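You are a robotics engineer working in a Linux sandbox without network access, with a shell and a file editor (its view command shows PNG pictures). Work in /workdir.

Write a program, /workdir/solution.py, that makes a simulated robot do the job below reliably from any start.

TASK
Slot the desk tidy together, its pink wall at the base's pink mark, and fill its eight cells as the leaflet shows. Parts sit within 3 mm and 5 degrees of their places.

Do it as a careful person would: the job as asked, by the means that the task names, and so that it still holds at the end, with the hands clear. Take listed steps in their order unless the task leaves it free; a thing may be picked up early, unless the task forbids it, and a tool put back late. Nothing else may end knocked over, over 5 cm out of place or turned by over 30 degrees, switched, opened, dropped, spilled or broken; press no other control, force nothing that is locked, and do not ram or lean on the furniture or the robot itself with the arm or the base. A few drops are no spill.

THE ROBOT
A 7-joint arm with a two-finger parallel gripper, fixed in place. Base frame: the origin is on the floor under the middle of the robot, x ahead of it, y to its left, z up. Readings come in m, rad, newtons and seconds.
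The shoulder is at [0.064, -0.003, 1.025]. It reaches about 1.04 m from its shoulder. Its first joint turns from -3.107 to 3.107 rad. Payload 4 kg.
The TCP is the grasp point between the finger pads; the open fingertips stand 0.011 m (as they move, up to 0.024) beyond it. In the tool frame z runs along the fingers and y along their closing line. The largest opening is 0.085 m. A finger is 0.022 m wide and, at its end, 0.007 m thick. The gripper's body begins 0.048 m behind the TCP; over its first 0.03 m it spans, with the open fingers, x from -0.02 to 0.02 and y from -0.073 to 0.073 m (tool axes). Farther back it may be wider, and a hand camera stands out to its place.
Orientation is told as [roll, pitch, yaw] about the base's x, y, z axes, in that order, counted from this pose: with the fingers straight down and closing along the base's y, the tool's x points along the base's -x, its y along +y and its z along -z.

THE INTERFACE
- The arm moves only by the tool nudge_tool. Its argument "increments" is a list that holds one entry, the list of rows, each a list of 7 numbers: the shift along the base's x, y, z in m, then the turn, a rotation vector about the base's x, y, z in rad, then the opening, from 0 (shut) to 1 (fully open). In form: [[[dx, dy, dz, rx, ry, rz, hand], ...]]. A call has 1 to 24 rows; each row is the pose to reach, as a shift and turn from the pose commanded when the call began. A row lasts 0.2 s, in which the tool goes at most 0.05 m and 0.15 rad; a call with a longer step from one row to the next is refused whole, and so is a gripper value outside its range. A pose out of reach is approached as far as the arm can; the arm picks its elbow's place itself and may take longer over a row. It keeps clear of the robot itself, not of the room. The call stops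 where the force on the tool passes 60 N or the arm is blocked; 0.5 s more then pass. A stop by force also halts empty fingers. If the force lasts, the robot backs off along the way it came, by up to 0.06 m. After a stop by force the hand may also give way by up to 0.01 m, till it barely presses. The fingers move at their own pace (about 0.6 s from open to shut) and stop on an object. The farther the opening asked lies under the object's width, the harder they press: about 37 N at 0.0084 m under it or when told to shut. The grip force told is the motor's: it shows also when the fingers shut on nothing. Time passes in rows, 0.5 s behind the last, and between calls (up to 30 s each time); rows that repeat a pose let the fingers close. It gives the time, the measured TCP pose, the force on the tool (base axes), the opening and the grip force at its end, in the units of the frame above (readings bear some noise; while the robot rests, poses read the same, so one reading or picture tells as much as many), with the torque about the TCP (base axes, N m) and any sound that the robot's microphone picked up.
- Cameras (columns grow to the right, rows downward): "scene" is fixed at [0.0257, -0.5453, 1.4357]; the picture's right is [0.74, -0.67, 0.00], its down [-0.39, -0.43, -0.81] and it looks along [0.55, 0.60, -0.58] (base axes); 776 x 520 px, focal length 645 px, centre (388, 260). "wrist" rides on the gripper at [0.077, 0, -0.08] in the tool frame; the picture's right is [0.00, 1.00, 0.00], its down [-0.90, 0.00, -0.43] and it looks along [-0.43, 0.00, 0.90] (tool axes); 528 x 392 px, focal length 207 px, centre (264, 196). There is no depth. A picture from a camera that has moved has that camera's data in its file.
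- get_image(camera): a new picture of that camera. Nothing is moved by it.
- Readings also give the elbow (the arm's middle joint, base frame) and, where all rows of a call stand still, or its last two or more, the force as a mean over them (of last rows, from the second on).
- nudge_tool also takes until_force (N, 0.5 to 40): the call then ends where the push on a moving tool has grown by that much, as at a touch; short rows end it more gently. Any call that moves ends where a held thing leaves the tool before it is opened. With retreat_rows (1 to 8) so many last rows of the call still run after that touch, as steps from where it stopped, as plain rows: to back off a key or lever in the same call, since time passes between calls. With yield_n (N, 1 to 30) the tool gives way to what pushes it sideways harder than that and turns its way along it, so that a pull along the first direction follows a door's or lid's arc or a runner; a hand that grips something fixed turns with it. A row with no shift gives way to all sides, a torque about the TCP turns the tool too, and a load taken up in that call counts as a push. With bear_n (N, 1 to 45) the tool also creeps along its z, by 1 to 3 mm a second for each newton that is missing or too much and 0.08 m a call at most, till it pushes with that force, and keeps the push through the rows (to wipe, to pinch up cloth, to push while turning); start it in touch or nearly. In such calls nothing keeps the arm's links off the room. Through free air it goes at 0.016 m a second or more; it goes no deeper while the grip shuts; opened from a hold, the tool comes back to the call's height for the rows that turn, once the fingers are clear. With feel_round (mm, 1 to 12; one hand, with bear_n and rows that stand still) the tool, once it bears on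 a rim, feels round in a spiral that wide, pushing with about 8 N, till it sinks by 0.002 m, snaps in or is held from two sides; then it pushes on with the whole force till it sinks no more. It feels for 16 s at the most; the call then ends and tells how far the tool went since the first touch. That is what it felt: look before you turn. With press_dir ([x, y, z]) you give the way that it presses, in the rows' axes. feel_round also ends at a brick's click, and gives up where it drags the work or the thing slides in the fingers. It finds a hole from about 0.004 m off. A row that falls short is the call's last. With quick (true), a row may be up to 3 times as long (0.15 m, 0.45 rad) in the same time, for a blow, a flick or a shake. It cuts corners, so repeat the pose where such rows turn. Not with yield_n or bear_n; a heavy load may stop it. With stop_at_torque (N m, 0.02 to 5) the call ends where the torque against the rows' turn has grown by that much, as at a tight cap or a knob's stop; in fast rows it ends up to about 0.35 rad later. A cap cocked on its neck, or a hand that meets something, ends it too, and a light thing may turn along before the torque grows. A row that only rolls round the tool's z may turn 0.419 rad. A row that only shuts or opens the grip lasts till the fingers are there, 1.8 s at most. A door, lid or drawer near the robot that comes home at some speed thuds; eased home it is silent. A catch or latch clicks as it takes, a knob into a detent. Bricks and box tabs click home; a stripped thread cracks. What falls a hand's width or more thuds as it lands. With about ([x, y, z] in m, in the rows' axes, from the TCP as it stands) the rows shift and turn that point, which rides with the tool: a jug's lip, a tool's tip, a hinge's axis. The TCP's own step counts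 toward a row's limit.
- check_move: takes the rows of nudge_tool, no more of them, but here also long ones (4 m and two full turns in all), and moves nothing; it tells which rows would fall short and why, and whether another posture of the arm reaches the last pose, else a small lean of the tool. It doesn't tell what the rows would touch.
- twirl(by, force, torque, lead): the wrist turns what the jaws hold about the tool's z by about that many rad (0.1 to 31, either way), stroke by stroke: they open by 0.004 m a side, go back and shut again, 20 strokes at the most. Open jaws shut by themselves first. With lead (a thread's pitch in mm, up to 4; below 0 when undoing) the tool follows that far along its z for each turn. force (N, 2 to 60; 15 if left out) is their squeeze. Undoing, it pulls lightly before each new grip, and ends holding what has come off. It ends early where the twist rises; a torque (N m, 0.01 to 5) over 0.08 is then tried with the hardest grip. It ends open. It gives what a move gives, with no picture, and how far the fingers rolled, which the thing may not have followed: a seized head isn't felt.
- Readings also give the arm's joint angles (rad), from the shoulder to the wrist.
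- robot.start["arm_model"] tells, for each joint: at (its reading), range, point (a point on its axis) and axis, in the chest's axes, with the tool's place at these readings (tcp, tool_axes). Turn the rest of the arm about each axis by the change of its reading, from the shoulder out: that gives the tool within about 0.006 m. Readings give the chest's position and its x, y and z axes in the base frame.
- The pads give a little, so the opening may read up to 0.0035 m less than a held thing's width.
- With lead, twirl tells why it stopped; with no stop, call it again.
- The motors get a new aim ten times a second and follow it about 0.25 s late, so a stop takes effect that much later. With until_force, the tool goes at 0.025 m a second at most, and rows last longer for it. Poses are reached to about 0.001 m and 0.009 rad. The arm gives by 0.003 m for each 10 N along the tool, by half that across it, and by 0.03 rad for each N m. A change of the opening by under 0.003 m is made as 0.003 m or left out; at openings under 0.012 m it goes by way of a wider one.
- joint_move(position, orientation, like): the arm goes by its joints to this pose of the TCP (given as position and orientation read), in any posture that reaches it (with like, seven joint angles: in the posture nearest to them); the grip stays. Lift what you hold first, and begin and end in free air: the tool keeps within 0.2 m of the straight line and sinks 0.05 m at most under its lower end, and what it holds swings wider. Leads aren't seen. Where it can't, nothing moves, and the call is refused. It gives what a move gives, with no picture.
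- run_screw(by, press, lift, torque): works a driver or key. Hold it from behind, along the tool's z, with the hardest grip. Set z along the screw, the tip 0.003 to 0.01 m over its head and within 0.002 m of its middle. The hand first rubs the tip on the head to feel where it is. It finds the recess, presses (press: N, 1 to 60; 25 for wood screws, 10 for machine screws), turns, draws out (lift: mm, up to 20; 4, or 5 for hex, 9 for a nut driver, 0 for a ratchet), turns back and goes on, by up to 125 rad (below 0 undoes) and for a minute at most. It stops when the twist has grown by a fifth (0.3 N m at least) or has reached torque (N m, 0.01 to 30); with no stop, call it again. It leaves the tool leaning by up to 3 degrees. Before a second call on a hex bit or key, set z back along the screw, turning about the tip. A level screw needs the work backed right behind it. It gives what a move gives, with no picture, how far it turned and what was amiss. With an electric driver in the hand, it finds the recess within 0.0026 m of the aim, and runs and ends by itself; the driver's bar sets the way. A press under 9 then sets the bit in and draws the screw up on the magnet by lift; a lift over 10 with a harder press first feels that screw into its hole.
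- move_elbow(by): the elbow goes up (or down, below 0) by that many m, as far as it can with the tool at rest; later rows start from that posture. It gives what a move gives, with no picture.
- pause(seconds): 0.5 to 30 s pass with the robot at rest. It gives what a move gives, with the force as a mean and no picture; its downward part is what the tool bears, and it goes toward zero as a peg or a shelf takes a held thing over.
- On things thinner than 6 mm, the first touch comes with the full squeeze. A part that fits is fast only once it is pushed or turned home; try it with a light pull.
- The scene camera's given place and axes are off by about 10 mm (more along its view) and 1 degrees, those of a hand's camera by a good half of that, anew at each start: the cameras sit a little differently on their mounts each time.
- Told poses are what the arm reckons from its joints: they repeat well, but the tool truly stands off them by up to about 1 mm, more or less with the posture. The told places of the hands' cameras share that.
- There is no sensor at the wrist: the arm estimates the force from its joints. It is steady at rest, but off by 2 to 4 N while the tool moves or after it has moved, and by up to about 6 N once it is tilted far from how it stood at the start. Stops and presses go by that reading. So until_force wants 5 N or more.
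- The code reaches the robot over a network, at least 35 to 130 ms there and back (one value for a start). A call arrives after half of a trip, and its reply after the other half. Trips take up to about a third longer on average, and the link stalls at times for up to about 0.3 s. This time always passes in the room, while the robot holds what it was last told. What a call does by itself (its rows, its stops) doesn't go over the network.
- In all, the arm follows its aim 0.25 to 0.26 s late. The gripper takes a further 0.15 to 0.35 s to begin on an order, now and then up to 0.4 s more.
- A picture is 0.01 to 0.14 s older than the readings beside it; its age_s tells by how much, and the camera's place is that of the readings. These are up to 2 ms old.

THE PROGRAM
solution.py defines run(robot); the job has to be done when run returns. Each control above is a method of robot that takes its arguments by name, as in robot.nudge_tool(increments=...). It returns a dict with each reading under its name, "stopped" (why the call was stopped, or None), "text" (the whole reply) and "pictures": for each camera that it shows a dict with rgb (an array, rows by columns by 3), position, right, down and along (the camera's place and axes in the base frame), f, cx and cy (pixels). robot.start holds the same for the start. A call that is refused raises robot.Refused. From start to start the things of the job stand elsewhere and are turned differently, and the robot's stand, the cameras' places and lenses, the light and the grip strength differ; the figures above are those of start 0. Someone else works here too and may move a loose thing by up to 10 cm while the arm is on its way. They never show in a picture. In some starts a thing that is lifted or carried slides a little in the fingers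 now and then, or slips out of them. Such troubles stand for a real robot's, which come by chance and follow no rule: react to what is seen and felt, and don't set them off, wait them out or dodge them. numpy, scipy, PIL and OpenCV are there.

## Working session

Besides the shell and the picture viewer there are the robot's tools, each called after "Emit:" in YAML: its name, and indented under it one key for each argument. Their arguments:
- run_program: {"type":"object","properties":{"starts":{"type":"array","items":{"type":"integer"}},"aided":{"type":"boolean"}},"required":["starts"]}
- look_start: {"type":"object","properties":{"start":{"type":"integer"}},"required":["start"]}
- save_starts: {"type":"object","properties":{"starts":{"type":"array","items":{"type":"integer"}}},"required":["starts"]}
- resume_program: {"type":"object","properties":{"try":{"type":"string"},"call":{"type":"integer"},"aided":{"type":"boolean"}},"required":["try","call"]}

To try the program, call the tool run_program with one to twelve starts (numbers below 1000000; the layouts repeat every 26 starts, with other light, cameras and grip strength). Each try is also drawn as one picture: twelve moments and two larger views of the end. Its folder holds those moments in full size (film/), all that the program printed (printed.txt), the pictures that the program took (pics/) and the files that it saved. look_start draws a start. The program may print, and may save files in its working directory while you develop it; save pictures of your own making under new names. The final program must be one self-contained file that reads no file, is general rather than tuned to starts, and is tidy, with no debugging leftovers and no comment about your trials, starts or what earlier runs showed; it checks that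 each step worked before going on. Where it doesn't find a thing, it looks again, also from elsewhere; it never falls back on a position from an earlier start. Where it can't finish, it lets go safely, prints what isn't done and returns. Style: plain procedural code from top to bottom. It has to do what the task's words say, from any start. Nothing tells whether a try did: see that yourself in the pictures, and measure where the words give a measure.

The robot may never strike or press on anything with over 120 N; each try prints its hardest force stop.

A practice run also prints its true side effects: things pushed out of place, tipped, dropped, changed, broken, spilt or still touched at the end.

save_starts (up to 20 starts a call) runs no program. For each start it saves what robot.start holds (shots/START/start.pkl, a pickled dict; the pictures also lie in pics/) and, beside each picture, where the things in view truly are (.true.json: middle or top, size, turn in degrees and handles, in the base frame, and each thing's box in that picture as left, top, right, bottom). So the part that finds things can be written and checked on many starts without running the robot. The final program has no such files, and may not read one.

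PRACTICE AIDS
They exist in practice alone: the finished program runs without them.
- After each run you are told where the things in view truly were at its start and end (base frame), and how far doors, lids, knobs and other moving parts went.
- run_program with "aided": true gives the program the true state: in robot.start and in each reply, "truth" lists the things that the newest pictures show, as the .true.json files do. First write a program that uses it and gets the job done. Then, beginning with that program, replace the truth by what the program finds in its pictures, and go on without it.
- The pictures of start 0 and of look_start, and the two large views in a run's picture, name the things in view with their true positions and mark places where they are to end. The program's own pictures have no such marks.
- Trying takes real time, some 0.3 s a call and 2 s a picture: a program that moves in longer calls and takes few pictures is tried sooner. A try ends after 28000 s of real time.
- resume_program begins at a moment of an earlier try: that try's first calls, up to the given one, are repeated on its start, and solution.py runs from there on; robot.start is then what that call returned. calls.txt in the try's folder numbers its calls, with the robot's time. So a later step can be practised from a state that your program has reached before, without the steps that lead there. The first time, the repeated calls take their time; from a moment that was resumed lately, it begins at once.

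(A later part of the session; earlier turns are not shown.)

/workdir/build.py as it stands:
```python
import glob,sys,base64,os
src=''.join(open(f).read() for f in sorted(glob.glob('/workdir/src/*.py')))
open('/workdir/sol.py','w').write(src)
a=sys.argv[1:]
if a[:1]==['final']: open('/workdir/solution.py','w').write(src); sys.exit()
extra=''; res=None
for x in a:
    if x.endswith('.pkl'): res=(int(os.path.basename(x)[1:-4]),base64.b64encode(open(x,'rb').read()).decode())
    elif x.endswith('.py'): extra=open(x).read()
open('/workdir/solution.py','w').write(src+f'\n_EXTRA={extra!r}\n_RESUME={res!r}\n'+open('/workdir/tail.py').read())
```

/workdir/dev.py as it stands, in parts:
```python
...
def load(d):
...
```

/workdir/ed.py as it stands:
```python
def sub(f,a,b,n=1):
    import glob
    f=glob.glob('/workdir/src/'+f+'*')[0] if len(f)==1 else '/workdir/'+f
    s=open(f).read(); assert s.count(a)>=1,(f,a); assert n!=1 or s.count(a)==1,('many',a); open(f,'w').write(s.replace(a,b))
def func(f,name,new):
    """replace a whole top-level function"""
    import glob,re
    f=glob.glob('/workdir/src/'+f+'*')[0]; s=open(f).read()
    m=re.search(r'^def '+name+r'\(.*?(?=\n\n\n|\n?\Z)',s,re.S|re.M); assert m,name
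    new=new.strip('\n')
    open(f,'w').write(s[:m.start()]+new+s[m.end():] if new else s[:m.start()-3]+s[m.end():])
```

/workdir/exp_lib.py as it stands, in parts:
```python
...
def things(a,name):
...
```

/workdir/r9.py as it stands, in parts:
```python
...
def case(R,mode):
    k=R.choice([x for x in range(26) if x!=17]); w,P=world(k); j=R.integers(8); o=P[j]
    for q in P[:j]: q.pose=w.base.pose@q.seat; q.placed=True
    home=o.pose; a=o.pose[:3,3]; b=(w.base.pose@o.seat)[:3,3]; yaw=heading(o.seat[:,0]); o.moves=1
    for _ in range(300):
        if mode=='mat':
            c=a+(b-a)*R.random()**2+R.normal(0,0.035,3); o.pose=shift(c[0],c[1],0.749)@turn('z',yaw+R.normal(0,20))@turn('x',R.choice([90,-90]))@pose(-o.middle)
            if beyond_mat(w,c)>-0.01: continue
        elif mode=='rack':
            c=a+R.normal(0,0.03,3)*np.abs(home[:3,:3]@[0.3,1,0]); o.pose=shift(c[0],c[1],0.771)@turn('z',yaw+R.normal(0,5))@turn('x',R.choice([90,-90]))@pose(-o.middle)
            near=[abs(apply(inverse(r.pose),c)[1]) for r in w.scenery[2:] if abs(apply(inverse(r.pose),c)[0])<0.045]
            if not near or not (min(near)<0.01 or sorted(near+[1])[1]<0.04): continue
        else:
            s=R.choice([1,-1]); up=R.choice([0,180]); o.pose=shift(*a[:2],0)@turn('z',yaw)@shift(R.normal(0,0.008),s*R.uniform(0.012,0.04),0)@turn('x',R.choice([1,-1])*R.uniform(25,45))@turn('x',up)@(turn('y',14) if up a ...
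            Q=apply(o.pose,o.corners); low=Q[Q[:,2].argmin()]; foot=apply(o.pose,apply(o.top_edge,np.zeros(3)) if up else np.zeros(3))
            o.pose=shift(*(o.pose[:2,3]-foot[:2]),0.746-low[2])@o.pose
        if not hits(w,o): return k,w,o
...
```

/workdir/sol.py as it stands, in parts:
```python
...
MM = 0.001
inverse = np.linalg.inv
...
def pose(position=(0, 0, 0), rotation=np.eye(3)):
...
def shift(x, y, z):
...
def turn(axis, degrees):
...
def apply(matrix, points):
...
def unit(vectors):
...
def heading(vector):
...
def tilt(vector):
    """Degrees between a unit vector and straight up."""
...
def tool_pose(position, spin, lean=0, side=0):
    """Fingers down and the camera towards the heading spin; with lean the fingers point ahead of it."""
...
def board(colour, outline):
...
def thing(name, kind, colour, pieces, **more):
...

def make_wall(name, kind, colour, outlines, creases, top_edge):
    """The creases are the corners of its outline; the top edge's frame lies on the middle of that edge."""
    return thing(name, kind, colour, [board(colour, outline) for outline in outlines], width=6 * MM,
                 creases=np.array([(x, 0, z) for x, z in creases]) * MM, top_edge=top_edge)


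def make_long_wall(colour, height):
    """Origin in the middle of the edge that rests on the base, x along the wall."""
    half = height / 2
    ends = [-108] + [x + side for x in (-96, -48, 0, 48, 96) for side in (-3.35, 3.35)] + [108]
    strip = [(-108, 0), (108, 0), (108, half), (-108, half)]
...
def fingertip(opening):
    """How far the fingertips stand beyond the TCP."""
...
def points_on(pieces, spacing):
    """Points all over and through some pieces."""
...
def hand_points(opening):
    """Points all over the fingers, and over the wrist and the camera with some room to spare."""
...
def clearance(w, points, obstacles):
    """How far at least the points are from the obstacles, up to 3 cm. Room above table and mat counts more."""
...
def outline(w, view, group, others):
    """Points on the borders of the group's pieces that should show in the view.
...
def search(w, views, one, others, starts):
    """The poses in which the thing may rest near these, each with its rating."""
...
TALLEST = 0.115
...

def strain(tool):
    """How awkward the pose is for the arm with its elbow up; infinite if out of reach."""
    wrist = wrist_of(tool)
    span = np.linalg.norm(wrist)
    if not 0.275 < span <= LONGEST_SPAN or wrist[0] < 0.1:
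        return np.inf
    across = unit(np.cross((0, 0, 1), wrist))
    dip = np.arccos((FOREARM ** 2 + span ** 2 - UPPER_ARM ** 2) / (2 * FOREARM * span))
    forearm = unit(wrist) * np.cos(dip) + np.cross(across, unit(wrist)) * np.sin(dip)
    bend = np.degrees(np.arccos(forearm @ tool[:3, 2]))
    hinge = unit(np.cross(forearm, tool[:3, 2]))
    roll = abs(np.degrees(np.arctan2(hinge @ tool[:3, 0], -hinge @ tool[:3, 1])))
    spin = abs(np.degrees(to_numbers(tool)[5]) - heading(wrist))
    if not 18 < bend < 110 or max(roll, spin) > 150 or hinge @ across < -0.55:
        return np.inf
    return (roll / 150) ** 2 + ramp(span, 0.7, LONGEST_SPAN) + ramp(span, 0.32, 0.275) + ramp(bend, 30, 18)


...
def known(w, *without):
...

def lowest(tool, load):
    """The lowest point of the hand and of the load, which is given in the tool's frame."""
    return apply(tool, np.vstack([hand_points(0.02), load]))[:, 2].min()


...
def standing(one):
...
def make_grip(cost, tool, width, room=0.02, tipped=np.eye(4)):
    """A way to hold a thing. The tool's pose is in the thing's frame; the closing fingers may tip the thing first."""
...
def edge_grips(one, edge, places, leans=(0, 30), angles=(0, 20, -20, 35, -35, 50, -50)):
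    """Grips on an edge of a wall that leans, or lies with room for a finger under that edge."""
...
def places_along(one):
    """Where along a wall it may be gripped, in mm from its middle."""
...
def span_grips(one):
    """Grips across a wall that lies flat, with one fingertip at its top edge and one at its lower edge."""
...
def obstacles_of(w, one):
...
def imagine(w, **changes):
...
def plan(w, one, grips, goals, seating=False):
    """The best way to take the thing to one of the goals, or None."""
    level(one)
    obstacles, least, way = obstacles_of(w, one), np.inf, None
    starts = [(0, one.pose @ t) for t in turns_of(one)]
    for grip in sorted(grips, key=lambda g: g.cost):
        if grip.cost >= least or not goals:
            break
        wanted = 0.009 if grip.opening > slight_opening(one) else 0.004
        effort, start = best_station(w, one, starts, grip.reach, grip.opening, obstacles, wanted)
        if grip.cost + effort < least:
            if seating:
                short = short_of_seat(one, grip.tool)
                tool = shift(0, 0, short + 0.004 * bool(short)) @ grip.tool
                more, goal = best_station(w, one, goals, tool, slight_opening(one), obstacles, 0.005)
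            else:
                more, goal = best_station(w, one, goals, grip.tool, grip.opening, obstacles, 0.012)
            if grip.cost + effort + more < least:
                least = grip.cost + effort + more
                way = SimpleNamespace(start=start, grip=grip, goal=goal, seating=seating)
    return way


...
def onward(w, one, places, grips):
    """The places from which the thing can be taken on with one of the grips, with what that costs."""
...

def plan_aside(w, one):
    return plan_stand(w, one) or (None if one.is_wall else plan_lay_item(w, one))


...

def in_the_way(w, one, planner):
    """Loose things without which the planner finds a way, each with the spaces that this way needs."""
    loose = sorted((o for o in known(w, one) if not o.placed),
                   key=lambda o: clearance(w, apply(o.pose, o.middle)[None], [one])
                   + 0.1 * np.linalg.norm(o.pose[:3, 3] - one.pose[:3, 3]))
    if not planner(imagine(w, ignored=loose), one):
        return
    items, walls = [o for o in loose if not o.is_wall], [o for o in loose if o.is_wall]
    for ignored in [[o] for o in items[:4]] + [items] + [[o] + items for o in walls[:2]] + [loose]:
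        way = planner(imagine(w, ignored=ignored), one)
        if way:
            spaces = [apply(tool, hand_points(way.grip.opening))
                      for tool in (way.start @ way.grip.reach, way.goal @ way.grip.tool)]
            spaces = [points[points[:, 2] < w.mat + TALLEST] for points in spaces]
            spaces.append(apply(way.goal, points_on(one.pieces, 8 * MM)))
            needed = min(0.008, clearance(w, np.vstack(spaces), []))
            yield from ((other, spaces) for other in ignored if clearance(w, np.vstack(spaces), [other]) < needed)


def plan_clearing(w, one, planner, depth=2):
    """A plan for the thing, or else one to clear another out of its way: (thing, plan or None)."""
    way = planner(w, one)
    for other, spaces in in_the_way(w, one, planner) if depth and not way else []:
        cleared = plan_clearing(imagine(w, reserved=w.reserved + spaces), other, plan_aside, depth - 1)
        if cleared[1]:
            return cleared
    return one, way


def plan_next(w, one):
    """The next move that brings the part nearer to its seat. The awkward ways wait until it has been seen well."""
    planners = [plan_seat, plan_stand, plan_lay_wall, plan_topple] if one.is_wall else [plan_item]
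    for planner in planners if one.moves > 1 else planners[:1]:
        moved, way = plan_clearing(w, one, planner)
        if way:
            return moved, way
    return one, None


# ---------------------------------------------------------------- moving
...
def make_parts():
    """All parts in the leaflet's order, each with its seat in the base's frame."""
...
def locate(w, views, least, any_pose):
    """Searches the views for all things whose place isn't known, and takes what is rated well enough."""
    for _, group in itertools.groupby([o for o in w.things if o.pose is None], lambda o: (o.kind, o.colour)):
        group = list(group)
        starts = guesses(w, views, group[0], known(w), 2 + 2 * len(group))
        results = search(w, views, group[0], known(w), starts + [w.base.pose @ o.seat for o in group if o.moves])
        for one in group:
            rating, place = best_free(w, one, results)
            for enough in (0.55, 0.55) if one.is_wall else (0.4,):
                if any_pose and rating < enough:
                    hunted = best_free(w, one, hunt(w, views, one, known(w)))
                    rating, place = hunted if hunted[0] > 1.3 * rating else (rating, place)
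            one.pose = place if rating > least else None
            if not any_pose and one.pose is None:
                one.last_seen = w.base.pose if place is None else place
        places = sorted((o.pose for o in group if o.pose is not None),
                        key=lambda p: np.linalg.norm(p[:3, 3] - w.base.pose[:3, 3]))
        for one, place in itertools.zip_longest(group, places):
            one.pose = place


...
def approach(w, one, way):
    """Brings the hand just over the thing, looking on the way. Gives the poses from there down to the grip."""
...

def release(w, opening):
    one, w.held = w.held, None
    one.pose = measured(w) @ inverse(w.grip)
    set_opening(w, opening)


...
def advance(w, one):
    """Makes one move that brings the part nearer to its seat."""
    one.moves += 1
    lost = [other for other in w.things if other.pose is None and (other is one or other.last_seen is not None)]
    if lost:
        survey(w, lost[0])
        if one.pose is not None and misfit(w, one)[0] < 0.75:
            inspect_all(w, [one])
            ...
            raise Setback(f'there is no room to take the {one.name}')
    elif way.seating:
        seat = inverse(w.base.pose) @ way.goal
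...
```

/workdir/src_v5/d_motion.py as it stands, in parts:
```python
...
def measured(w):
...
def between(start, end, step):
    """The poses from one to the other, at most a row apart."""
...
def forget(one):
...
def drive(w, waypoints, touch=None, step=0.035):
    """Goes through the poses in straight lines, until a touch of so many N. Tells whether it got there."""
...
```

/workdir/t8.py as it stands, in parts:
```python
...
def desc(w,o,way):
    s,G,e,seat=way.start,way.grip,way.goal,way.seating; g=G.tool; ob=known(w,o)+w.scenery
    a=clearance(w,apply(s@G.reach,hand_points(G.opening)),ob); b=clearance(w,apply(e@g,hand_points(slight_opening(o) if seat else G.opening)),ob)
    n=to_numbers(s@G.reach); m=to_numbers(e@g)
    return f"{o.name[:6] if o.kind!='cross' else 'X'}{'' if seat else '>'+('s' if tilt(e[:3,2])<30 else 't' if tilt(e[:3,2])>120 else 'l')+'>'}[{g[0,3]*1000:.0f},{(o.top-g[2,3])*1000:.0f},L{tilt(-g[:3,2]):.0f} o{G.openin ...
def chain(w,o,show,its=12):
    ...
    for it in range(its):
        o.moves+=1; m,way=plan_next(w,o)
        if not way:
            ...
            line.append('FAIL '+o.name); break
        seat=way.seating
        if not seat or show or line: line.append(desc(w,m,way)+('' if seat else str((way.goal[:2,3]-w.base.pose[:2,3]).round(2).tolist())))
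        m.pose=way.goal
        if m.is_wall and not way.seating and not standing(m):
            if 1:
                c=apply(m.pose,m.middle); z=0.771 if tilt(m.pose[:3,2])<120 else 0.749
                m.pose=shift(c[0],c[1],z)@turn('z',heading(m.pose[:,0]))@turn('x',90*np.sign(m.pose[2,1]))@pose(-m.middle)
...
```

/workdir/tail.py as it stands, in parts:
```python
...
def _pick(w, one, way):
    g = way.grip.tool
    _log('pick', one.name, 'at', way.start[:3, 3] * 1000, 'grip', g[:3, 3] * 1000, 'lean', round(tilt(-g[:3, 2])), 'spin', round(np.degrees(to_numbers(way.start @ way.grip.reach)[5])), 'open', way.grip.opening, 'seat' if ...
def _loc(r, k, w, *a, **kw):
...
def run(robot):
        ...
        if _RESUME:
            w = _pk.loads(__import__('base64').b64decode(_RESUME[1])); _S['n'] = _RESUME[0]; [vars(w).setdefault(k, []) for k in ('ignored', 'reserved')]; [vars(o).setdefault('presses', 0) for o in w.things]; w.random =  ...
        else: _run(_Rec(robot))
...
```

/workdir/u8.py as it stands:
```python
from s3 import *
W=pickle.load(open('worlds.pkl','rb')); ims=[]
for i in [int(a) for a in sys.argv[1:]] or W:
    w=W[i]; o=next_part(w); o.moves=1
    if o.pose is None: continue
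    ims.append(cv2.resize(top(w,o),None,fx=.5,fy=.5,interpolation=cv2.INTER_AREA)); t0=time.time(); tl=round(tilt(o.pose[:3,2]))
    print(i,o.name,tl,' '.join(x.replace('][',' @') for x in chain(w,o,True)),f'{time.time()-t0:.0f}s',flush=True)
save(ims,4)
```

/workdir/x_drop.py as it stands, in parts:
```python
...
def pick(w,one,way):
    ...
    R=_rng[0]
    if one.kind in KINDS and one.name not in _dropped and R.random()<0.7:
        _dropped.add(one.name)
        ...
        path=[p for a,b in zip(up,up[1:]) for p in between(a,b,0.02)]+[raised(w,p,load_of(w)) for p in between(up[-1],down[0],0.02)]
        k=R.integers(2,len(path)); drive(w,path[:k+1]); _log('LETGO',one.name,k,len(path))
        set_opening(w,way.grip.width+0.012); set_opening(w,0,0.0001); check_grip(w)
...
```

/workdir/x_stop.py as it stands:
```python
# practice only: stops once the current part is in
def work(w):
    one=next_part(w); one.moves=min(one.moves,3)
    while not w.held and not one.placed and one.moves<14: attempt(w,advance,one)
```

```bash
cd /workdir && grep -h -B6 "slipped" runs/033_*/log.txt runs/026_*/log.txt | grep -E "pick|slipped|TEXT|STOP" | cut -c1-200
```

```text
 140  pick cross wall 3 at [ 660.  -224.8  746.8] grip [ 5.5  0.  60. ] lean 0 spin 0 open 0.026 seat handtilt 0
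 148    STOP stopped in row 5: the held thing left the tool; the commanded pose is now the measured one
 148    SETBACK the cross wall 3 slipped out of the fingers
  71  pick teal wall at [760.2 345.5 754.9] grip [ 0.  0. 59.] lean 50 spin 90 open 0.026 seat handtilt 50
  79    STOP stopped in row 5: the held thing left the tool; the commanded pose is now the measured one
  79    SETBACK the teal wall slipped out of the fingers
 334  pick black box at [ 594.4 -146.6  744.8] grip [ 0.   0.  77.2] lean 0 spin -2 open 0.056 seat handtilt 0
 342    STOP stopped in row 5: the held thing left the tool; the commanded pose is now the measured one
 342    SETBACK the black box slipped out of the fingers
  71  pick teal wall at [661.1 345.4 754.3] grip [ 0.   0.  61.5] lean 0 spin 90 open 0.026 seat handtilt 0
  79    STOP stopped in row 16: the held thing left the tool; the commanded pose is now the measured one
  79    SETBACK the teal wall slipped out of the fingers
 171  pick cross wall 4 at [ 710.5 -174.8  746.3] grip [ 5.5  0.  60. ] lean 0 spin 0 open 0.026 seat handtilt 0
 179    STOP stopped in row 6: the held thing left the tool; the commanded pose is now the measured one
 179    SETBACK the cross wall 4 slipped out of the fingers
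  94  pick cross wall 1 at [ 610.9 -124.2  745.5] grip [ 5.5  0.  60. ] lean 0 spin 0 open 0.026 seat handtilt 0
 102    STOP stopped in row 5: the held thing left the tool; the commanded pose is now the measured one
 102    SETBACK the cross wall 1 slipped out of the fingers
 115  pick cross wall 3 at [ 610.8 -224.8  746.3] grip [ 5.5  0.  60. ] lean 0 spin 0 open 0.026 ('move', [430.0, 246.0, 746.0], 0) handtilt 0
 123   STOP stopped in row 5: the held thing left the tool; the commanded pose is now the measured one
 123   SETBACK the cross wall 3 slipped out of the fingers
 148   STOP stopped in row 4: the held thing left the tool; the commanded pose is now the measured one
 148   SETBACK the cross wall 2 slipped out of the fingers
 393  pick orange box at [506.3 397.8 745.2] grip [ 0.   0.  91.2] lean 0 spin 50 open 0.056 ('move', [458.0, 442.0, 746.0], 0) handtilt 0
 401   STOP stopped in row 10: the held thing left the tool; the commanded pose is now the measured one
 401   SETBACK the orange box slipped out of the fingers
 278  pick purple tube at [438.2 453.6 763.4] grip [10.2  0.  65. ] lean 90 spin 73 open 0.056 [508.  498.  763.5]
 286   STOP stopped in row 13: the held thing left the tool; the commanded pose is now the measured one
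 286   SETBACK the purple tube slipped out of the fingers
 333  pick blue box at [ 535.1 -368.9  739.8] grip [ 0.   0.  95.2] lean 0 spin -29 open 0.056 seat
 341    STOP stopped in row 16: the held thing left the tool; the commanded pose is now the measured one
 341    SETBACK the blue box slipped out of the fingers
 324  pick yellow pot at [446.5 424.9 758. ] grip [ 8.3  0.  52.6] lean 55 spin -4 open 0.056 [514.  386.  745.9]
 332   STOP stopped in row 5: the held thing left the tool; the commanded pose is now the measured one
 332   SETBACK the yellow pot slipped out of the fingers
 264  pick blue box at [ 406.3 -464.5  738.7] grip [ 0.   0.  95.2] lean 0 spin -78 open 0.056 seat
 272    STOP stopped in row 12: the held thing left the tool; the commanded pose is now the measured one
 272    SETBACK the blue box slipped out of the fingers
 241  pick orange box at [542.  358.  745.7] grip [ 0.   0.  91.2] lean 0 spin 30 open 0.056 seat
 249    STOP stopped in row 6: the held thing left the tool; the commanded pose is now the measured one
 249    SETBACK the orange box slipped out of the fingers
 267  pick blue box at [ 607.4 -201.8  745. ] grip [ 0.   0.  95.2] lean 0 spin -5 open 0.056 seat
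 275    STOP stopped in row 4: the held thing left the tool; the commanded pose is now the measured one
 275    SETBACK the blue box slipped out of the fingers
 217    STOP stopped in row 4: the held thing left the tool; the commanded pose is now the measured one
 217    SETBACK the green bottle slipped out of the fingers
 268  pick purple tube at [382.8 403.2 744.7] grip [ 0.   0.  91.2] lean 0 spin 51 open 0.056 seat
 276    STOP stopped in row 14: the held thing left the tool; the commanded pose is now the measured one
 276    SETBACK the purple tube slipped out of the fingers
 380  pick yellow pot at [385.1 341.6 744.5] grip [-3.2  0.  76.8] lean 12 spin 88 open 0.056 seat
 388    STOP stopped in row 8: the held thing left the tool; the commanded pose is now the measured one
 388    SETBACK the yellow pot slipped out of the fingers
  69  pick teal wall at [659.7 294.8 755.9] grip [ 0.   0.  61.5] lean 0 spin 90 open 0.026 seat
  77    STOP stopped in row 5: the held thing left the tool; the commanded pose is now the measured one
  77    SETBACK the teal wall slipped out of the fingers
  90  pick teal wall at [659.6 295.4 756. ] grip [ 0.   0.  61.5] lean 0 spin 90 open 0.026 seat
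  98    STOP stopped in row 5: the held thing left the tool; the commanded pose is now the measured one
  98    SETBACK the teal wall slipped out of the fingers
 197  pick orange box at [458.  218.  746.8] grip [ 0.   0.  91.2] lean 0 spin 0 open 0.056 [458.  218.  746.8]
 205   STOP stopped in row 8: the held thing left the tool; the commanded pose is now the measured one
 205   SETBACK the orange box slipped out of the fingers
```

```bash
cd /workdir && python - <<'E'
from ed import *
sub('c',"way = SimpleNamespace(start=start, grip=grip, goal=goal, seating=seating)","way = SimpleNamespace(start=start, grip=grip, goal=goal, action='seat' if seating else 'carry')")
sub('c','''def plan_aside(w, one):''','''def pushes(w, one, direction):
    """The ways to push a fallen wall level by one of its edges, each with its cost, as far as nothing is in the way."""
    obstacles, body = obstacles_of(w, one), apply(one.pose, points_on(one.pieces, 6 * MM))
    middle = apply(one.top_edge, np.zeros(3)) / 2
    edge = (one.corners[(one.corners @ direction).argsort()[:4]].mean(0) if direction[0] else middle - middle * direction)
    ahead, least = unit(one.pose[:3, :3] @ direction * (1, 1, 0)), [min(clearance(w, body, [o]), 0.003) for o in obstacles]
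    goals = list(itertools.takewhile(
        lambda step: all(clearance(w, body + step, [o]) > gap - 0.001 for o, gap in zip(obstacles, least)),
        np.outer(np.arange(0.01, 0.11, 0.01), ahead)))
    for spin, lean in itertools.product(heading(ahead) + np.arange(0, 360, 90), (0, 25)):
        tool = tool_pose(apply(one.pose, edge) - 0.018 * ahead, spin, lean) @ shift(0, 0, -fingertip(0))
        yield tool, goals


def plan_aside(w, one):''')
E
echo
```

```text
(no output)
```

```bash
cd /workdir && python - <<'E'
from ed import *
func('c','pushes','''
def push_grips(one, spot, ahead):
    """Ways to set the shut fingers against a spot on a fallen wall's edge, to push it in a level direction."""
    grips, back = [], pose(-0.008 * ahead @ one.pose[:3, :3])
    for spin, lean in [(0, 0)] + list(itertools.product((90, 180, 270), (0, 20, 35))):
        tool = tool_pose(spot - 0.012 * ahead, heading(ahead) + spin, lean) @ shift(0, 0, -fingertip(0))
        tool = shift(0, 0, spot[2] - MM - lowest(tool)) @ tool
        grips.append(make_grip(lean / 20 + strain(tool), inverse(one.pose) @ tool, 0, 0, back))
    return grips


def pushed_places(w, one, ahead):
    """Poses, each with a cost, to which a fallen wall can be pushed in a direction before it meets something."""
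    body = apply(one.pose, points_on(one.pieces, 6 * MM))
    gaps = [(other, min(clearance(w, body, [other]), 0.003) - MM) for other in obstacles_of(w, one)]
    for distance in np.arange(0.01, 0.11, 0.01):
        if any(clearance(w, body + distance * ahead, [other]) < gap for other, gap in gaps):
            return
        yield distance / 0.03, pose(distance * ahead) @ one.pose


def plan_push(w, one, aimed=True):
    """A plan to push a fallen wall to where it can be taken, or if not aimed, just to somewhere else."""
    then, options = edge_grips(one, one.top_edge, places_along(one), [0]) + span_grips(one)[::6], []
    for edge in [] if standing(one) else one.pose @ one.edges:
        ahead = -unit(edge[:3, 2] * (1, 1, 0))
        places = list(pushed_places(w, one, ahead))[1:]
        places = onward(w, one, places, then) if aimed else [(9 * w.random.random(), p) for _, p in places]
        options += [(cost + grip.cost, grip, p) for grip in push_grips(one, edge[:3, 3], ahead) for cost, p in places]
    for _, grip, goal in sorted(options, key=lambda option: option[0]):
        tools = [shift(0, 0, 0.003) @ tool for tool in between(one.pose @ grip.reach, goal @ grip.tool, 0.01)]
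        hand = np.vstack([apply(tool, hand_points(0)) for tool in [one.pose @ grip.reach] + tools])
        if max(map(strain, tools)) < np.inf and clearance(w, hand, obstacles_of(w, one)) > 0.004:
            return SimpleNamespace(start=one.pose, grip=grip, goal=goal, action='push')
    return None
''')
sub('c',"def lowest(tool, load):","def lowest(tool, load=np.zeros((0, 3))):")
func('a','make_wall','''
def make_wall(name, kind, colour, outlines, creases, top_edge):
    """The creases are the corners of its outline. An edge's frame lies on the middle of that edge, with z outwards."""
    half = max(x for x, _ in creases) * MM
    ends = [shift(side * half, 0, apply(top_edge, np.array([side * half, 0, 0]))[2] / 2) @ turn('y', side * 90)
            for side in (-1, 1)]
    return thing(name, kind, colour, [board(colour, outline) for outline in outlines], width=6 * MM,
                 creases=np.array([(x, 0, z) for x, z in creases]) * MM, top_edge=top_edge,
                 edges=np.array([top_edge, turn('x', 180)] + ends))
''')
func('c','in_the_way','''
def in_the_way(w, one, planner, walls_too):
    """Loose things without which the planner finds a way, each with the spaces that this way needs."""
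    loose = sorted((o for o in known(w, one) if not o.placed and (walls_too or not o.is_wall)),
                   key=lambda o: clearance(w, apply(o.pose, o.middle)[None], [one])
                   + 0.1 * np.linalg.norm(o.pose[:3, 3] - one.pose[:3, 3]))
    if not planner(imagine(w, ignored=loose), one):
        return
    items, walls = [o for o in loose if not o.is_wall], [o for o in loose if o.is_wall]
    for ignored in [[o] for o in items[:4]] + [items] + [[o] + items for o in walls[:2]] + [loose] * walls_too:
        way = planner(imagine(w, ignored=ignored), one)
        if way:
            spaces = [apply(tool, hand_points(way.grip.opening))
                      for tool in (way.start @ way.grip.reach, way.goal @ way.grip.tool)]
            spaces = [points[points[:, 2] < w.mat + TALLEST] for points in spaces]
            spaces.append(apply(way.goal, points_on(one.pieces, 8 * MM)))
            needed = min(0.008, clearance(w, np.vstack(spaces), []))
            yield from ((other, spaces) for other in ignored if clearance(w, np.vstack(spaces), [other]) < needed)
''')
func('c','plan_clearing','''
def plan_clearing(w, one, planner, walls_too, depth=2):
    """A plan for the thing, or else one to clear another out of its way: (thing, plan or None)."""
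    way = planner(w, one)
    for other, spaces in in_the_way(w, one, planner, walls_too) if depth and not way else []:
        cleared = plan_clearing(imagine(w, reserved=w.reserved + spaces), other, plan_aside, walls_too, depth - 1)
        if cleared[1]:
            return cleared
    return one, way
''')
func('c','plan_next','''
def plan_next(w, one):
    """The next move that brings the part nearer to its seat. The awkward ways wait until it has been seen well."""
    planners = [plan_seat, plan_stand, plan_lay_wall, plan_topple, plan_push] if one.is_wall else [plan_item]
    for walls_too, planner in itertools.product((False, True), planners if one.moves > 1 else planners[:1]):
        moved, way = plan_clearing(w, one, planner, walls_too)
        if way:
            return moved, way
    return one, plan_push(w, one, aimed=False) if one.is_wall and one.moves > 2 else None
''')
# move between() to the planning part
s=open('src/d_motion.py').read()
import re
m=re.search(r'def between\(.*?\n\n\n',s,re.S); open('src/d_motion.py','w').write(s.replace(m[0],''))
sub('c','def strain(tool):',m[0]+'def strain(tool):')
sub('f','''    elif way.seating:''','''    elif way.action == 'push':
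        push(w, one, way)
    elif way.action == 'seat':''')
sub('f','''def release(w, opening):''','''def push(w, one, way):
    """Pushes a fallen wall along with the shut fingers. Where it ends has to be seen."""
    *_, start = down = approach(w, one, way)[1:]
    if drive(w, list(down), touch=9):
        drive(w, [way.goal @ inverse(way.start) @ start @ inverse(way.grip.reach) @ way.grip.tool], touch=9)
        one.pose = measured(w) @ inverse(way.grip.tool)
        drive(w, [one.pose @ way.grip.reach])
    forget(one)


def release(w, opening):''')
sub('e',"results = search(w, views, group[0], known(w), starts + [w.base.pose @ o.seat for o in group if o.moves])",
"starts += [w.base.pose @ o.seat for o in group if o.moves]\n        results = search(w, views, group[0], known(w), starts + [o.last_seen for o in group if o.last_seen is not None])")
sub('t8.py',"seat=way.start,way.grip,way.goal,way.seating;","seat=way.start,way.grip,way.goal,way.action=='seat';")
sub('t8.py',"seat=way.seating","seat=way.action=='seat'")
sub('t8.py',"if m.is_wall and not way.seating and not standing(m):","if m.is_wall and way.action=='carry' and not standing(m):")
sub('t8.py',"'>'+('s' if","'>'+('P' if way.action=='push' else 's' if")
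sub('t8.py',"z=0.771 if tilt(m.pose[:3,2])<120 else 0.749","z=(0.771 if c[1]>w.base.pose[1,3] else 0.765) if tilt(m.pose[:3,2])<120 else 0.749")
sub('tail.py',"'seat' if way.seating else ('move',","'seat' if way.action == 'seat' else (way.action,")
sub('tail.py',"w.random = np.random.default_rng(0);","w.random = np.random.default_rng(0); [vars(o).setdefault('edges', q.edges) for o, q in zip(w.things[1:9], make_parts())];")
sub('r9.py',"shift(c[0],c[1],0.771)","shift(c[0],c[1],0.771 if o.kind=='long' else 0.765)")
E
python - <<'E'
import sys; sys.path.insert(0,'/workdir')
from dev import *
W=pickle.load(open('worlds.pkl','rb'))
for w in W.values(): [vars(o).setdefault('edges', q.edges) for o, q in zip(w.things[1:9], make_parts())]
pickle.dump(W,open('worlds.pkl','wb'))
E
time python u8.py 8 14 16 31 33 36 38 45 46 47
```

```text
8 teal wall 90 orange>s>[-3,9,L12 o56 s66/60 c30/30.0 @-0.04, 0.37] teal w>l>[72,36,L90 o85 s91/0 c12/19.5 @0.03, 0.28] teal w>s>[0,-10,L0 o29 s0/90 c9/30.0 @-0.13, 0.03] teal w[0,3,L0 o26 s90/90 c30/23.5] 4s
14 pink wall 142 pink w>t>[72,59,L180 o28 s90/90 c10/18.1 @-0.12, 0.03] pink w>l>[0,20,L90 o56 s90/90 c8/12.7 @0.04, 0.32] pink w>s>[24,-10,L0 o29 s90/90 c7/30.0 @-0.13, 0.0] pink w[0,3,L0 o26 s90/90 c30/13.0] 3s
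16 teal wall 90 teal w>s>[72,-10,L0 o29 s90/0 c14/30.0 @-0.02, 0.4] teal w[0,3,L0 o26 s0/90 c30/23.5] 0s
31 cross wall 3 54 black >s>[0,9,L0 o56 s11/-30 c30/30.0 @-0.12, -0.18] X>l>[-54,48,L90 o58 s-5/-7 c4/8.8 @0.07, 0.28] X>s>[-3,5,L14 o29 s-14/0 c9/26.8 @0.07, 0.19] X[6,7,L0 o26 s0/0 c28/-2.5] 4s
33 cross wall 3 90 X>s>[-55,18,L14 o29 s-14/-60 c6/23.8 @-0.07, -0.35] X[6,7,L0 o26 s-60/1 c25/-2.5] 0s
36 teal wall 90 teal w>P>[-120,32,L90 o0 s-0/-0 c9/3.0 @0.07, -0.06] purple>s>[0,9,L0 o56 s35/-30 c30/30.0 @-0.13, -0.32] teal w>l>[72,36,L90 o85 s90/90 c5/17.8 @0.05, 0.29] teal w>s>[-0,-10,L0 o29 s90/90 c8/30.0 @0.15, 0.05] teal w[0,3,L0 o26 s90/90 c27/23.5] 9s
38 cross wall 4 90 X>s>[-55,18,L14 o29 s15/90 c7/30.0 @-0.15, 0.03] X[6,7,L0 o26 s90/-0 c30/-2.5] 0s
45 cross wall 1 54 X>P>[72,20,L54 o0 s-88/-88 c12/10.1 @0.04, -0.18] X>s>[-45,16,L14 o29 s-9/90 c6/15.8 @0.15, -0.04] X[6,7,L0 o26 s90/-0 c22/-2.5] 4s
46 cross wall 1 54 X>P>[72,20,L54 o0 s-88/-88 c12/10.1 @0.04, -0.18] X>s>[-45,16,L14 o29 s-9/90 c6/15.8 @0.15, -0.04] X[6,7,L0 o26 s90/-0 c22/-2.5] 4s
47 cross wall 1 54 X>s>[-3,5,L14 o29 s-9/90 c7/21.3 @0.15, -0.04] X[6,7,L0 o26 s90/-0 c22/-2.5] 0s
real	0m29.102s
user	0m29.154s
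sys	0m0.124s
```

```bash
cd /workdir && python - <<'E'
from ed import *
func('f','push','''
def push(w, one, way):
    """Pushes a fallen wall along with the shut fingers. Where it ends has to be seen."""
    _, *down = approach(w, one, way)
    goal = way.goal @ inverse(way.start) @ one.pose
    if drive(w, down, touch=9):
        drive(w, [goal @ way.grip.tool], touch=9)
        one.pose = measured(w) @ inverse(way.grip.tool)
        drive(w, [one.pose @ way.grip.reach])
    forget(one)
''')
E
ls runs/033_start311/w1*.pkl; python build.py x_stop.py runs/033_start311/w105.pkl
```

```text
runs/033_start311/w105.pkl
runs/033_start311/w115.pkl
runs/033_start311/w126.pkl
runs/033_start311/w136.pkl
runs/033_start311/w151.pkl
runs/033_start311/w173.pkl
runs/033_start311/w179.pkl
```

Emit:
resume_program:
  try: "033_start311"
  call: 105

```text
start 311: the program ran to its end; ended at 474 s after 142 calls; force stops 0; side effects: none; picture: runs/034_start311/film.png
truly, at the start (base frame, m): long pink wall middle [0.56, 0.345, 0.77], turned -90.0 degrees; long yellow wall middle [0.61, 0.345, 0.776], turned -90.0 degrees; long teal wall middle [0.66, 0.345, 0.782], turned -90.0 degrees; white cross wall middle [0.61, -0.125, 0.779], turned -90.0 degrees; white cross wall middle [0.61, -0.175, 0.779], turned -90.0 degrees; white cross wall middle [0.61, -0.225, 0.779], turned -90.0 degrees; white cross wall middle [0.61, -0.275, 0.779], turned -90.0 degrees; white cross wall middle [0.61, -0.325, 0.779], turned -90.0 degrees; green glue bottle middle [0.503, -0.257, 0.803], turned -176.0 degrees; orange crayon box middle [0.506, 0.397, 0.796], turned 140.0 degrees; purple glitter tube middle [0.383, 0.403, 0.796], turned 14.0 degrees; blue chalk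 box middle [0.427, -0.424, 0.787], turned 98.0 degrees; red poster paint pot middle [0.345, -0.214, 0.776], turned 10.0 degrees; black clip box middle [0.448, -0.151, 0.782], turned -123.0 degrees; yellow poster paint pot middle [0.385, 0.341, 0.782], turned 171.0 degrees; teal glue stick middle [0.306, 0.243, 0.756], turned 89.0 degrees
truly, at the end (base frame, m): long pink wall middle [0.484, 0.06, 0.776], turned -90.0 degrees; long yellow wall middle [0.532, 0.059, 0.782], turned -90.0 degrees; long teal wall middle [0.58, 0.059, 0.788], turned -90.0 degrees; white cross wall middle [0.554, -0.147, 0.777], turned -80.0 degrees; white cross wall middle [0.61, -0.176, 0.78], turned -90.0 degrees; white cross wall middle [0.61, -0.225, 0.779], turned -90.0 degrees; white cross wall middle [0.61, -0.275, 0.779], turned -90.0 degrees; white cross wall middle [0.61, -0.325, 0.779], turned -90.0 degrees; green glue bottle middle [0.482, -0.175, 0.764], turned -178.0 degrees; orange crayon box middle [0.506, 0.397, 0.796], turned 140.0 degrees; purple glitter tube middle [0.383, 0.403, 0.796], turned 14.0 degrees; blue chalk box middle [0.427, -0.424, 0.787], turned 98.0 degrees; red poster paint pot middle [0.345, -0.214, 0.776], turned 10.0 degrees; black clip box middle [0.444, -0.148, 0.782], turned -115.0 degrees; yellow poster paint pot middle [0.385, 0.341, 0.782], turned 171.0 degrees; teal glue stick middle [0.306, 0.243, 0.756], turned 89.0 degrees
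Setback: the green bottle slipped out of the fingers.
Setback: the cross wall 1 is not where it was.
Setback: the fingers did not get hold of the cross wall 1.
Setback: the fingers did not get hold of the cross wall 1.
Setback: the cross wall 1 slipped out of the fingers.
```

```bash
cd /workdir && grep -vE "LOWCOVER|tidy|refind" runs/034_start311/log.txt | cut -c1-210
```

```text
 105 == ADVANCE cross wall 1 t 202.7 cpu 0
 105  SURVEY cross wall 1
 115    search cross wall 1 [0.25, 0.22, 0.21, 0.21, 0.19, 0.15, 0.02, 0.0]
 115    hunt cross wall 1 [0.81, 0.81, 0.38, 0.27]
 115   located cross wall 1 [ 616.7 -149.2  782.7] 
 115  misfit cross wall 1 75.07 [  84.3 -208.7  -11.6   54.2    0.6    2.1] 
 115 == ADVANCE cross wall 1 t 219.1 cpu 8
 115  pick cross wall 1 at [ 615.8 -122.1  763.1] grip [72.2 18.9 46.9] lean 54 spin -88 open 0 ('push', [576.0, -124.0, 763.0], 54) handtilt 0
 119   loose cross wall 1 0.8 [ 0.  -0.5 -0.3 -0.5  0.3 -0.1] 
 121   loose cross wall 1 0.8 [-0.1 -0.2 -0.4  0.2 -0.1 -0. ] 
 122  drive True touch 9 miss [-0.4  0.1  0. ] [-0.1  0.1 -0. ] F [-0.6 -0.6  2. ] w 0.0
 123  drive True touch 9 miss [0.3 0.7 0.6] [ 0.   0.1 -0. ] F [ 1.8  1.5 -0.4] w 0.0
 124 == ADVANCE cross wall 1 t 248.5 cpu 14
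 124  SURVEY cross wall 1
 134    search cross wall 1 [0.81, 0.21, 0.21, 0.02, 0.01, 0.0, 0.0, 0.0]
 134   located cross wall 1 [ 578.6 -154.   775.6] 
 134  misfit cross wall 1 73.0 [  46.2 -213.8  -18.7   69.3   -5.8   16.5] 
 134 == ADVANCE cross wall 1 t 263.6 cpu 17
 134  pick green bottle at [ 503.7 -256.9  744.4] grip [ 0.   0.  76.2] lean 0 spin -30 open 0.056 ('carry', [430.0, -314.0, 746.0], 0) handtilt 0
 137   loose green bottle 0.42 [-0.2 -0.   0.2  0.   0.   0.2] 
 139   loose green bottle 0.47 [-0.   0.   0.1 -0.   0.  -0.4] 
 140  drive True touch 9 miss [ 0.1  0.4 -0.3] [-0.   0.  -0.2] F [ 0.  -2.3  2.2] w 0.0566
 141  grip True 0.0355 20.9
 142   STOP stopped in row 5: the held thing left the tool; the commanded pose is now the measured one
 142   SETBACK the green bottle slipped out of the fingers
 142 RECOVER
 145 == ADVANCE cross wall 1 t 286.0 cpu 19
 145  SURVEY green bottle
 155    search green bottle [0.71, 0.07, 0.06, 0.05, 0.05, 0.04, 0.03, 0.03]
 155   located green bottle [ 483.  -175.7  764.2] 
 155  misfit cross wall 1 72.94 [  46.5 -213.5  -18.7   69.3   -5.7   16.6] 
 155 == ADVANCE cross wall 1 t 303.0 cpu 20
 155  pick cross wall 1 at [ 576.1 -122.7  763.8] grip [-54.9   0.   49.1] lean 14 spin 0 open 0.029 ('carry', [682.0, 22.0, 746.0], 0) handtilt 28
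 158   loose cross wall 1 0.61 [ -0.2   5.9   2.6  17.3   6.2 -12.4] 
 158   SETBACK the cross wall 1 is not where it was
 158 RECOVER
 161 == ADVANCE cross wall 1 t 315.8 cpu 22
 161  SURVEY cross wall 1
 171    search cross wall 1 [0.85, 0.2, 0.19, 0.15, 0.14, 0.12, 0.0, 0.0]
 171   located cross wall 1 [ 582.5 -153.4  766. ] 
 171  misfit cross wall 1 73.26 [  50.1 -213.3  -28.4   89.2   11.    11. ] 
 171 == ADVANCE cross wall 1 t 332.9 cpu 25
 171  pick cross wall 1 at [ 574.4 -120.9  765.8] grip [-54.9   0.   49.1] lean 14 spin 0 open 0.029 ('carry', [682.0, 22.0, 746.0], 0) handtilt 40
 174   loose cross wall 1 0.67 [-0.5 -0.2  0.2  0.3 -0.1  0.1] 
 176   loose cross wall 1 0.57 [-0.  -0.6 -0.4 -0.1  0.2 -0. ] 
 177  drive True touch 9 miss [-0.1 -0.1 -0.6] [0.  0.1 0. ] F [-1.  -0.7  0. ] w 0.0293
 180  grip False 0.0 15.4
 182  SETBACK the fingers did not get hold of the cross wall 1
 182 RECOVER
 185 == ADVANCE cross wall 1 t 358.8 cpu 28
 185  SURVEY cross wall 1
 195    search cross wall 1 [0.76, 0.01, 0.01, 0.01, 0.01, 0.0, 0.0, 0.0]
 195   located cross wall 1 [ 582.6 -144.8  766. ] 
 195  misfit cross wall 1 70.46 [  50.2 -204.6  -28.4   90.     4.9    5. ] 
 195 == ADVANCE cross wall 1 t 375.6 cpu 30
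 195  pick cross wall 1 at [ 579.  -111.5  766. ] grip [-54.9   0.   49.1] lean 14 spin -8 open 0.029 ('carry', [682.0, 22.0, 746.0], 0) handtilt 40
 198   loose cross wall 1 0.66 [-0.  -0.   0.1 -0.1 -0.1 -0.1] 
 200   loose cross wall 1 0.73 [ 0.  -0.9 -0.2 -0.1  0.3 -0. ] 
 201  drive True touch 9 miss [-0.5 -0.1 -0.2] [-0.   0.   0.1] F [ 1.1 -1.4  1.9] w 0.0296
 204  grip False 0.0 17.3
 206  SETBACK the fingers did not get hold of the cross wall 1
 206 RECOVER
 209 == ADVANCE cross wall 1 t 401.0 cpu 32
 209  SURVEY cross wall 1
 219    search cross wall 1 [0.8, 0.04, 0.03, 0.03, 0.01, 0.01, 0.01, 0.0]
 219   located cross wall 1 [ 584.5 -136.8  766. ] 
 219  misfit cross wall 1 68.03 [  52.2 -196.6  -28.4   90.    -1.5   -1.3] 
 219 == ADVANCE cross wall 1 t 418.0 cpu 34
 219  pick cross wall 1 at [ 585.6 -103.3  766. ] grip [-54.9   0.   49.1] lean 14 spin -16 open 0.029 ('carry', [682.0, 22.0, 746.0], 0) handtilt 40
 222   loose cross wall 1 0.69 [-0.1 -0.3  0.3 -0.1 -0.2 -0.2] 
 224   loose cross wall 1 0.73 [-0.2 -0.2 -0.3  0.   0.3 -0.1] 
 225  drive True touch 9 miss [-0.4  0.   0.1] [0.1 0.  0.1] F [ 2.7 -0.7  0.1] w 0.0289
 228  grip False 0.0113 20.6
 229  drive True touch 20 miss [-0.1  0.1  0.2] [0.1 0.  0.1] F [ 0.3 -1.2  1.7] w 0.0059
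 230  grip True 0.0059 19.9
 231   STOP stopped in row 5: the held thing left the tool; the commanded pose is now the measured one
 231   SETBACK the cross wall 1 slipped out of the fingers
 231 RECOVER
 234 == ADVANCE cross wall 1 t 444.3 cpu 36
 234  SURVEY cross wall 1
 244    search cross wall 1 [0.2, 0.19, 0.19, 0.19, 0.19, 0.19, 0.16, 0.13]
 244    hunt cross wall 1 [0.82, 0.82, 0.82, 0.39]
 244   located cross wall 1 [ 554.2 -147.   777.4] 
 244  misfit cross wall 1 69.38 [  21.9 -206.7  -17.    56.7  -13.4   -0.6] 
 244 RECOVER
```

View /workdir/runs/034_start311/film.png

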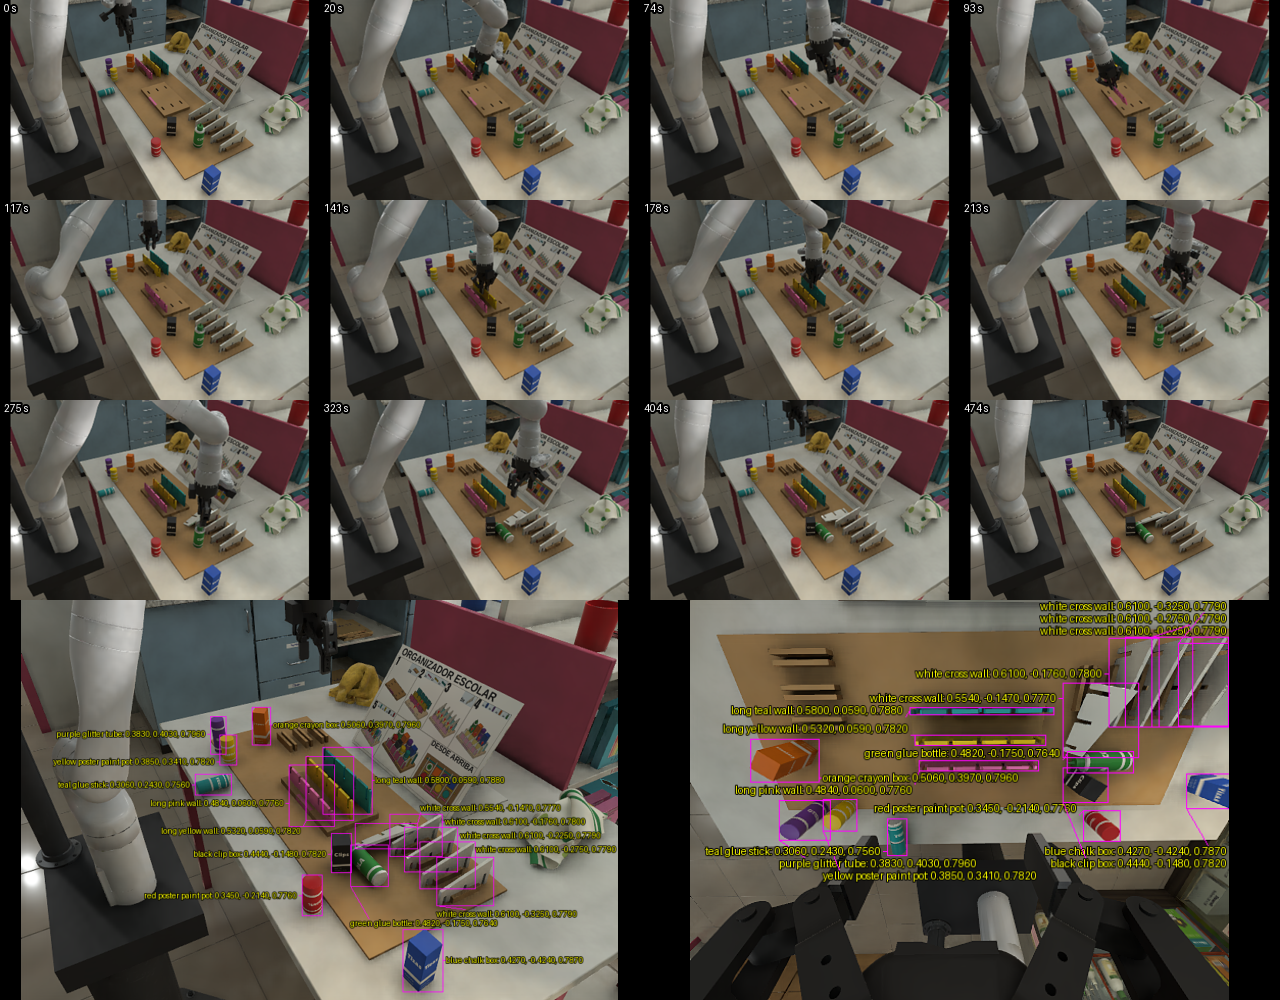

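```bash
cd /workdir && python - <<'E'
s=open('x_drop.py').read()
s=s.replace("k=R.integers(2,len(path)); drive","n=sum(len(between(a,b,0.02)) for a,b in zip(up,up[1:])); k=R.integers(max(2,n//2),n+1) if R.random()<0.55 else R.integers(n,len(path)); drive").replace("R.random()<0.7","R.random()<0.6")
open('x_drop.py','w').write(s)
E
python build.py x_drop.py
```

```text
(no output)
```

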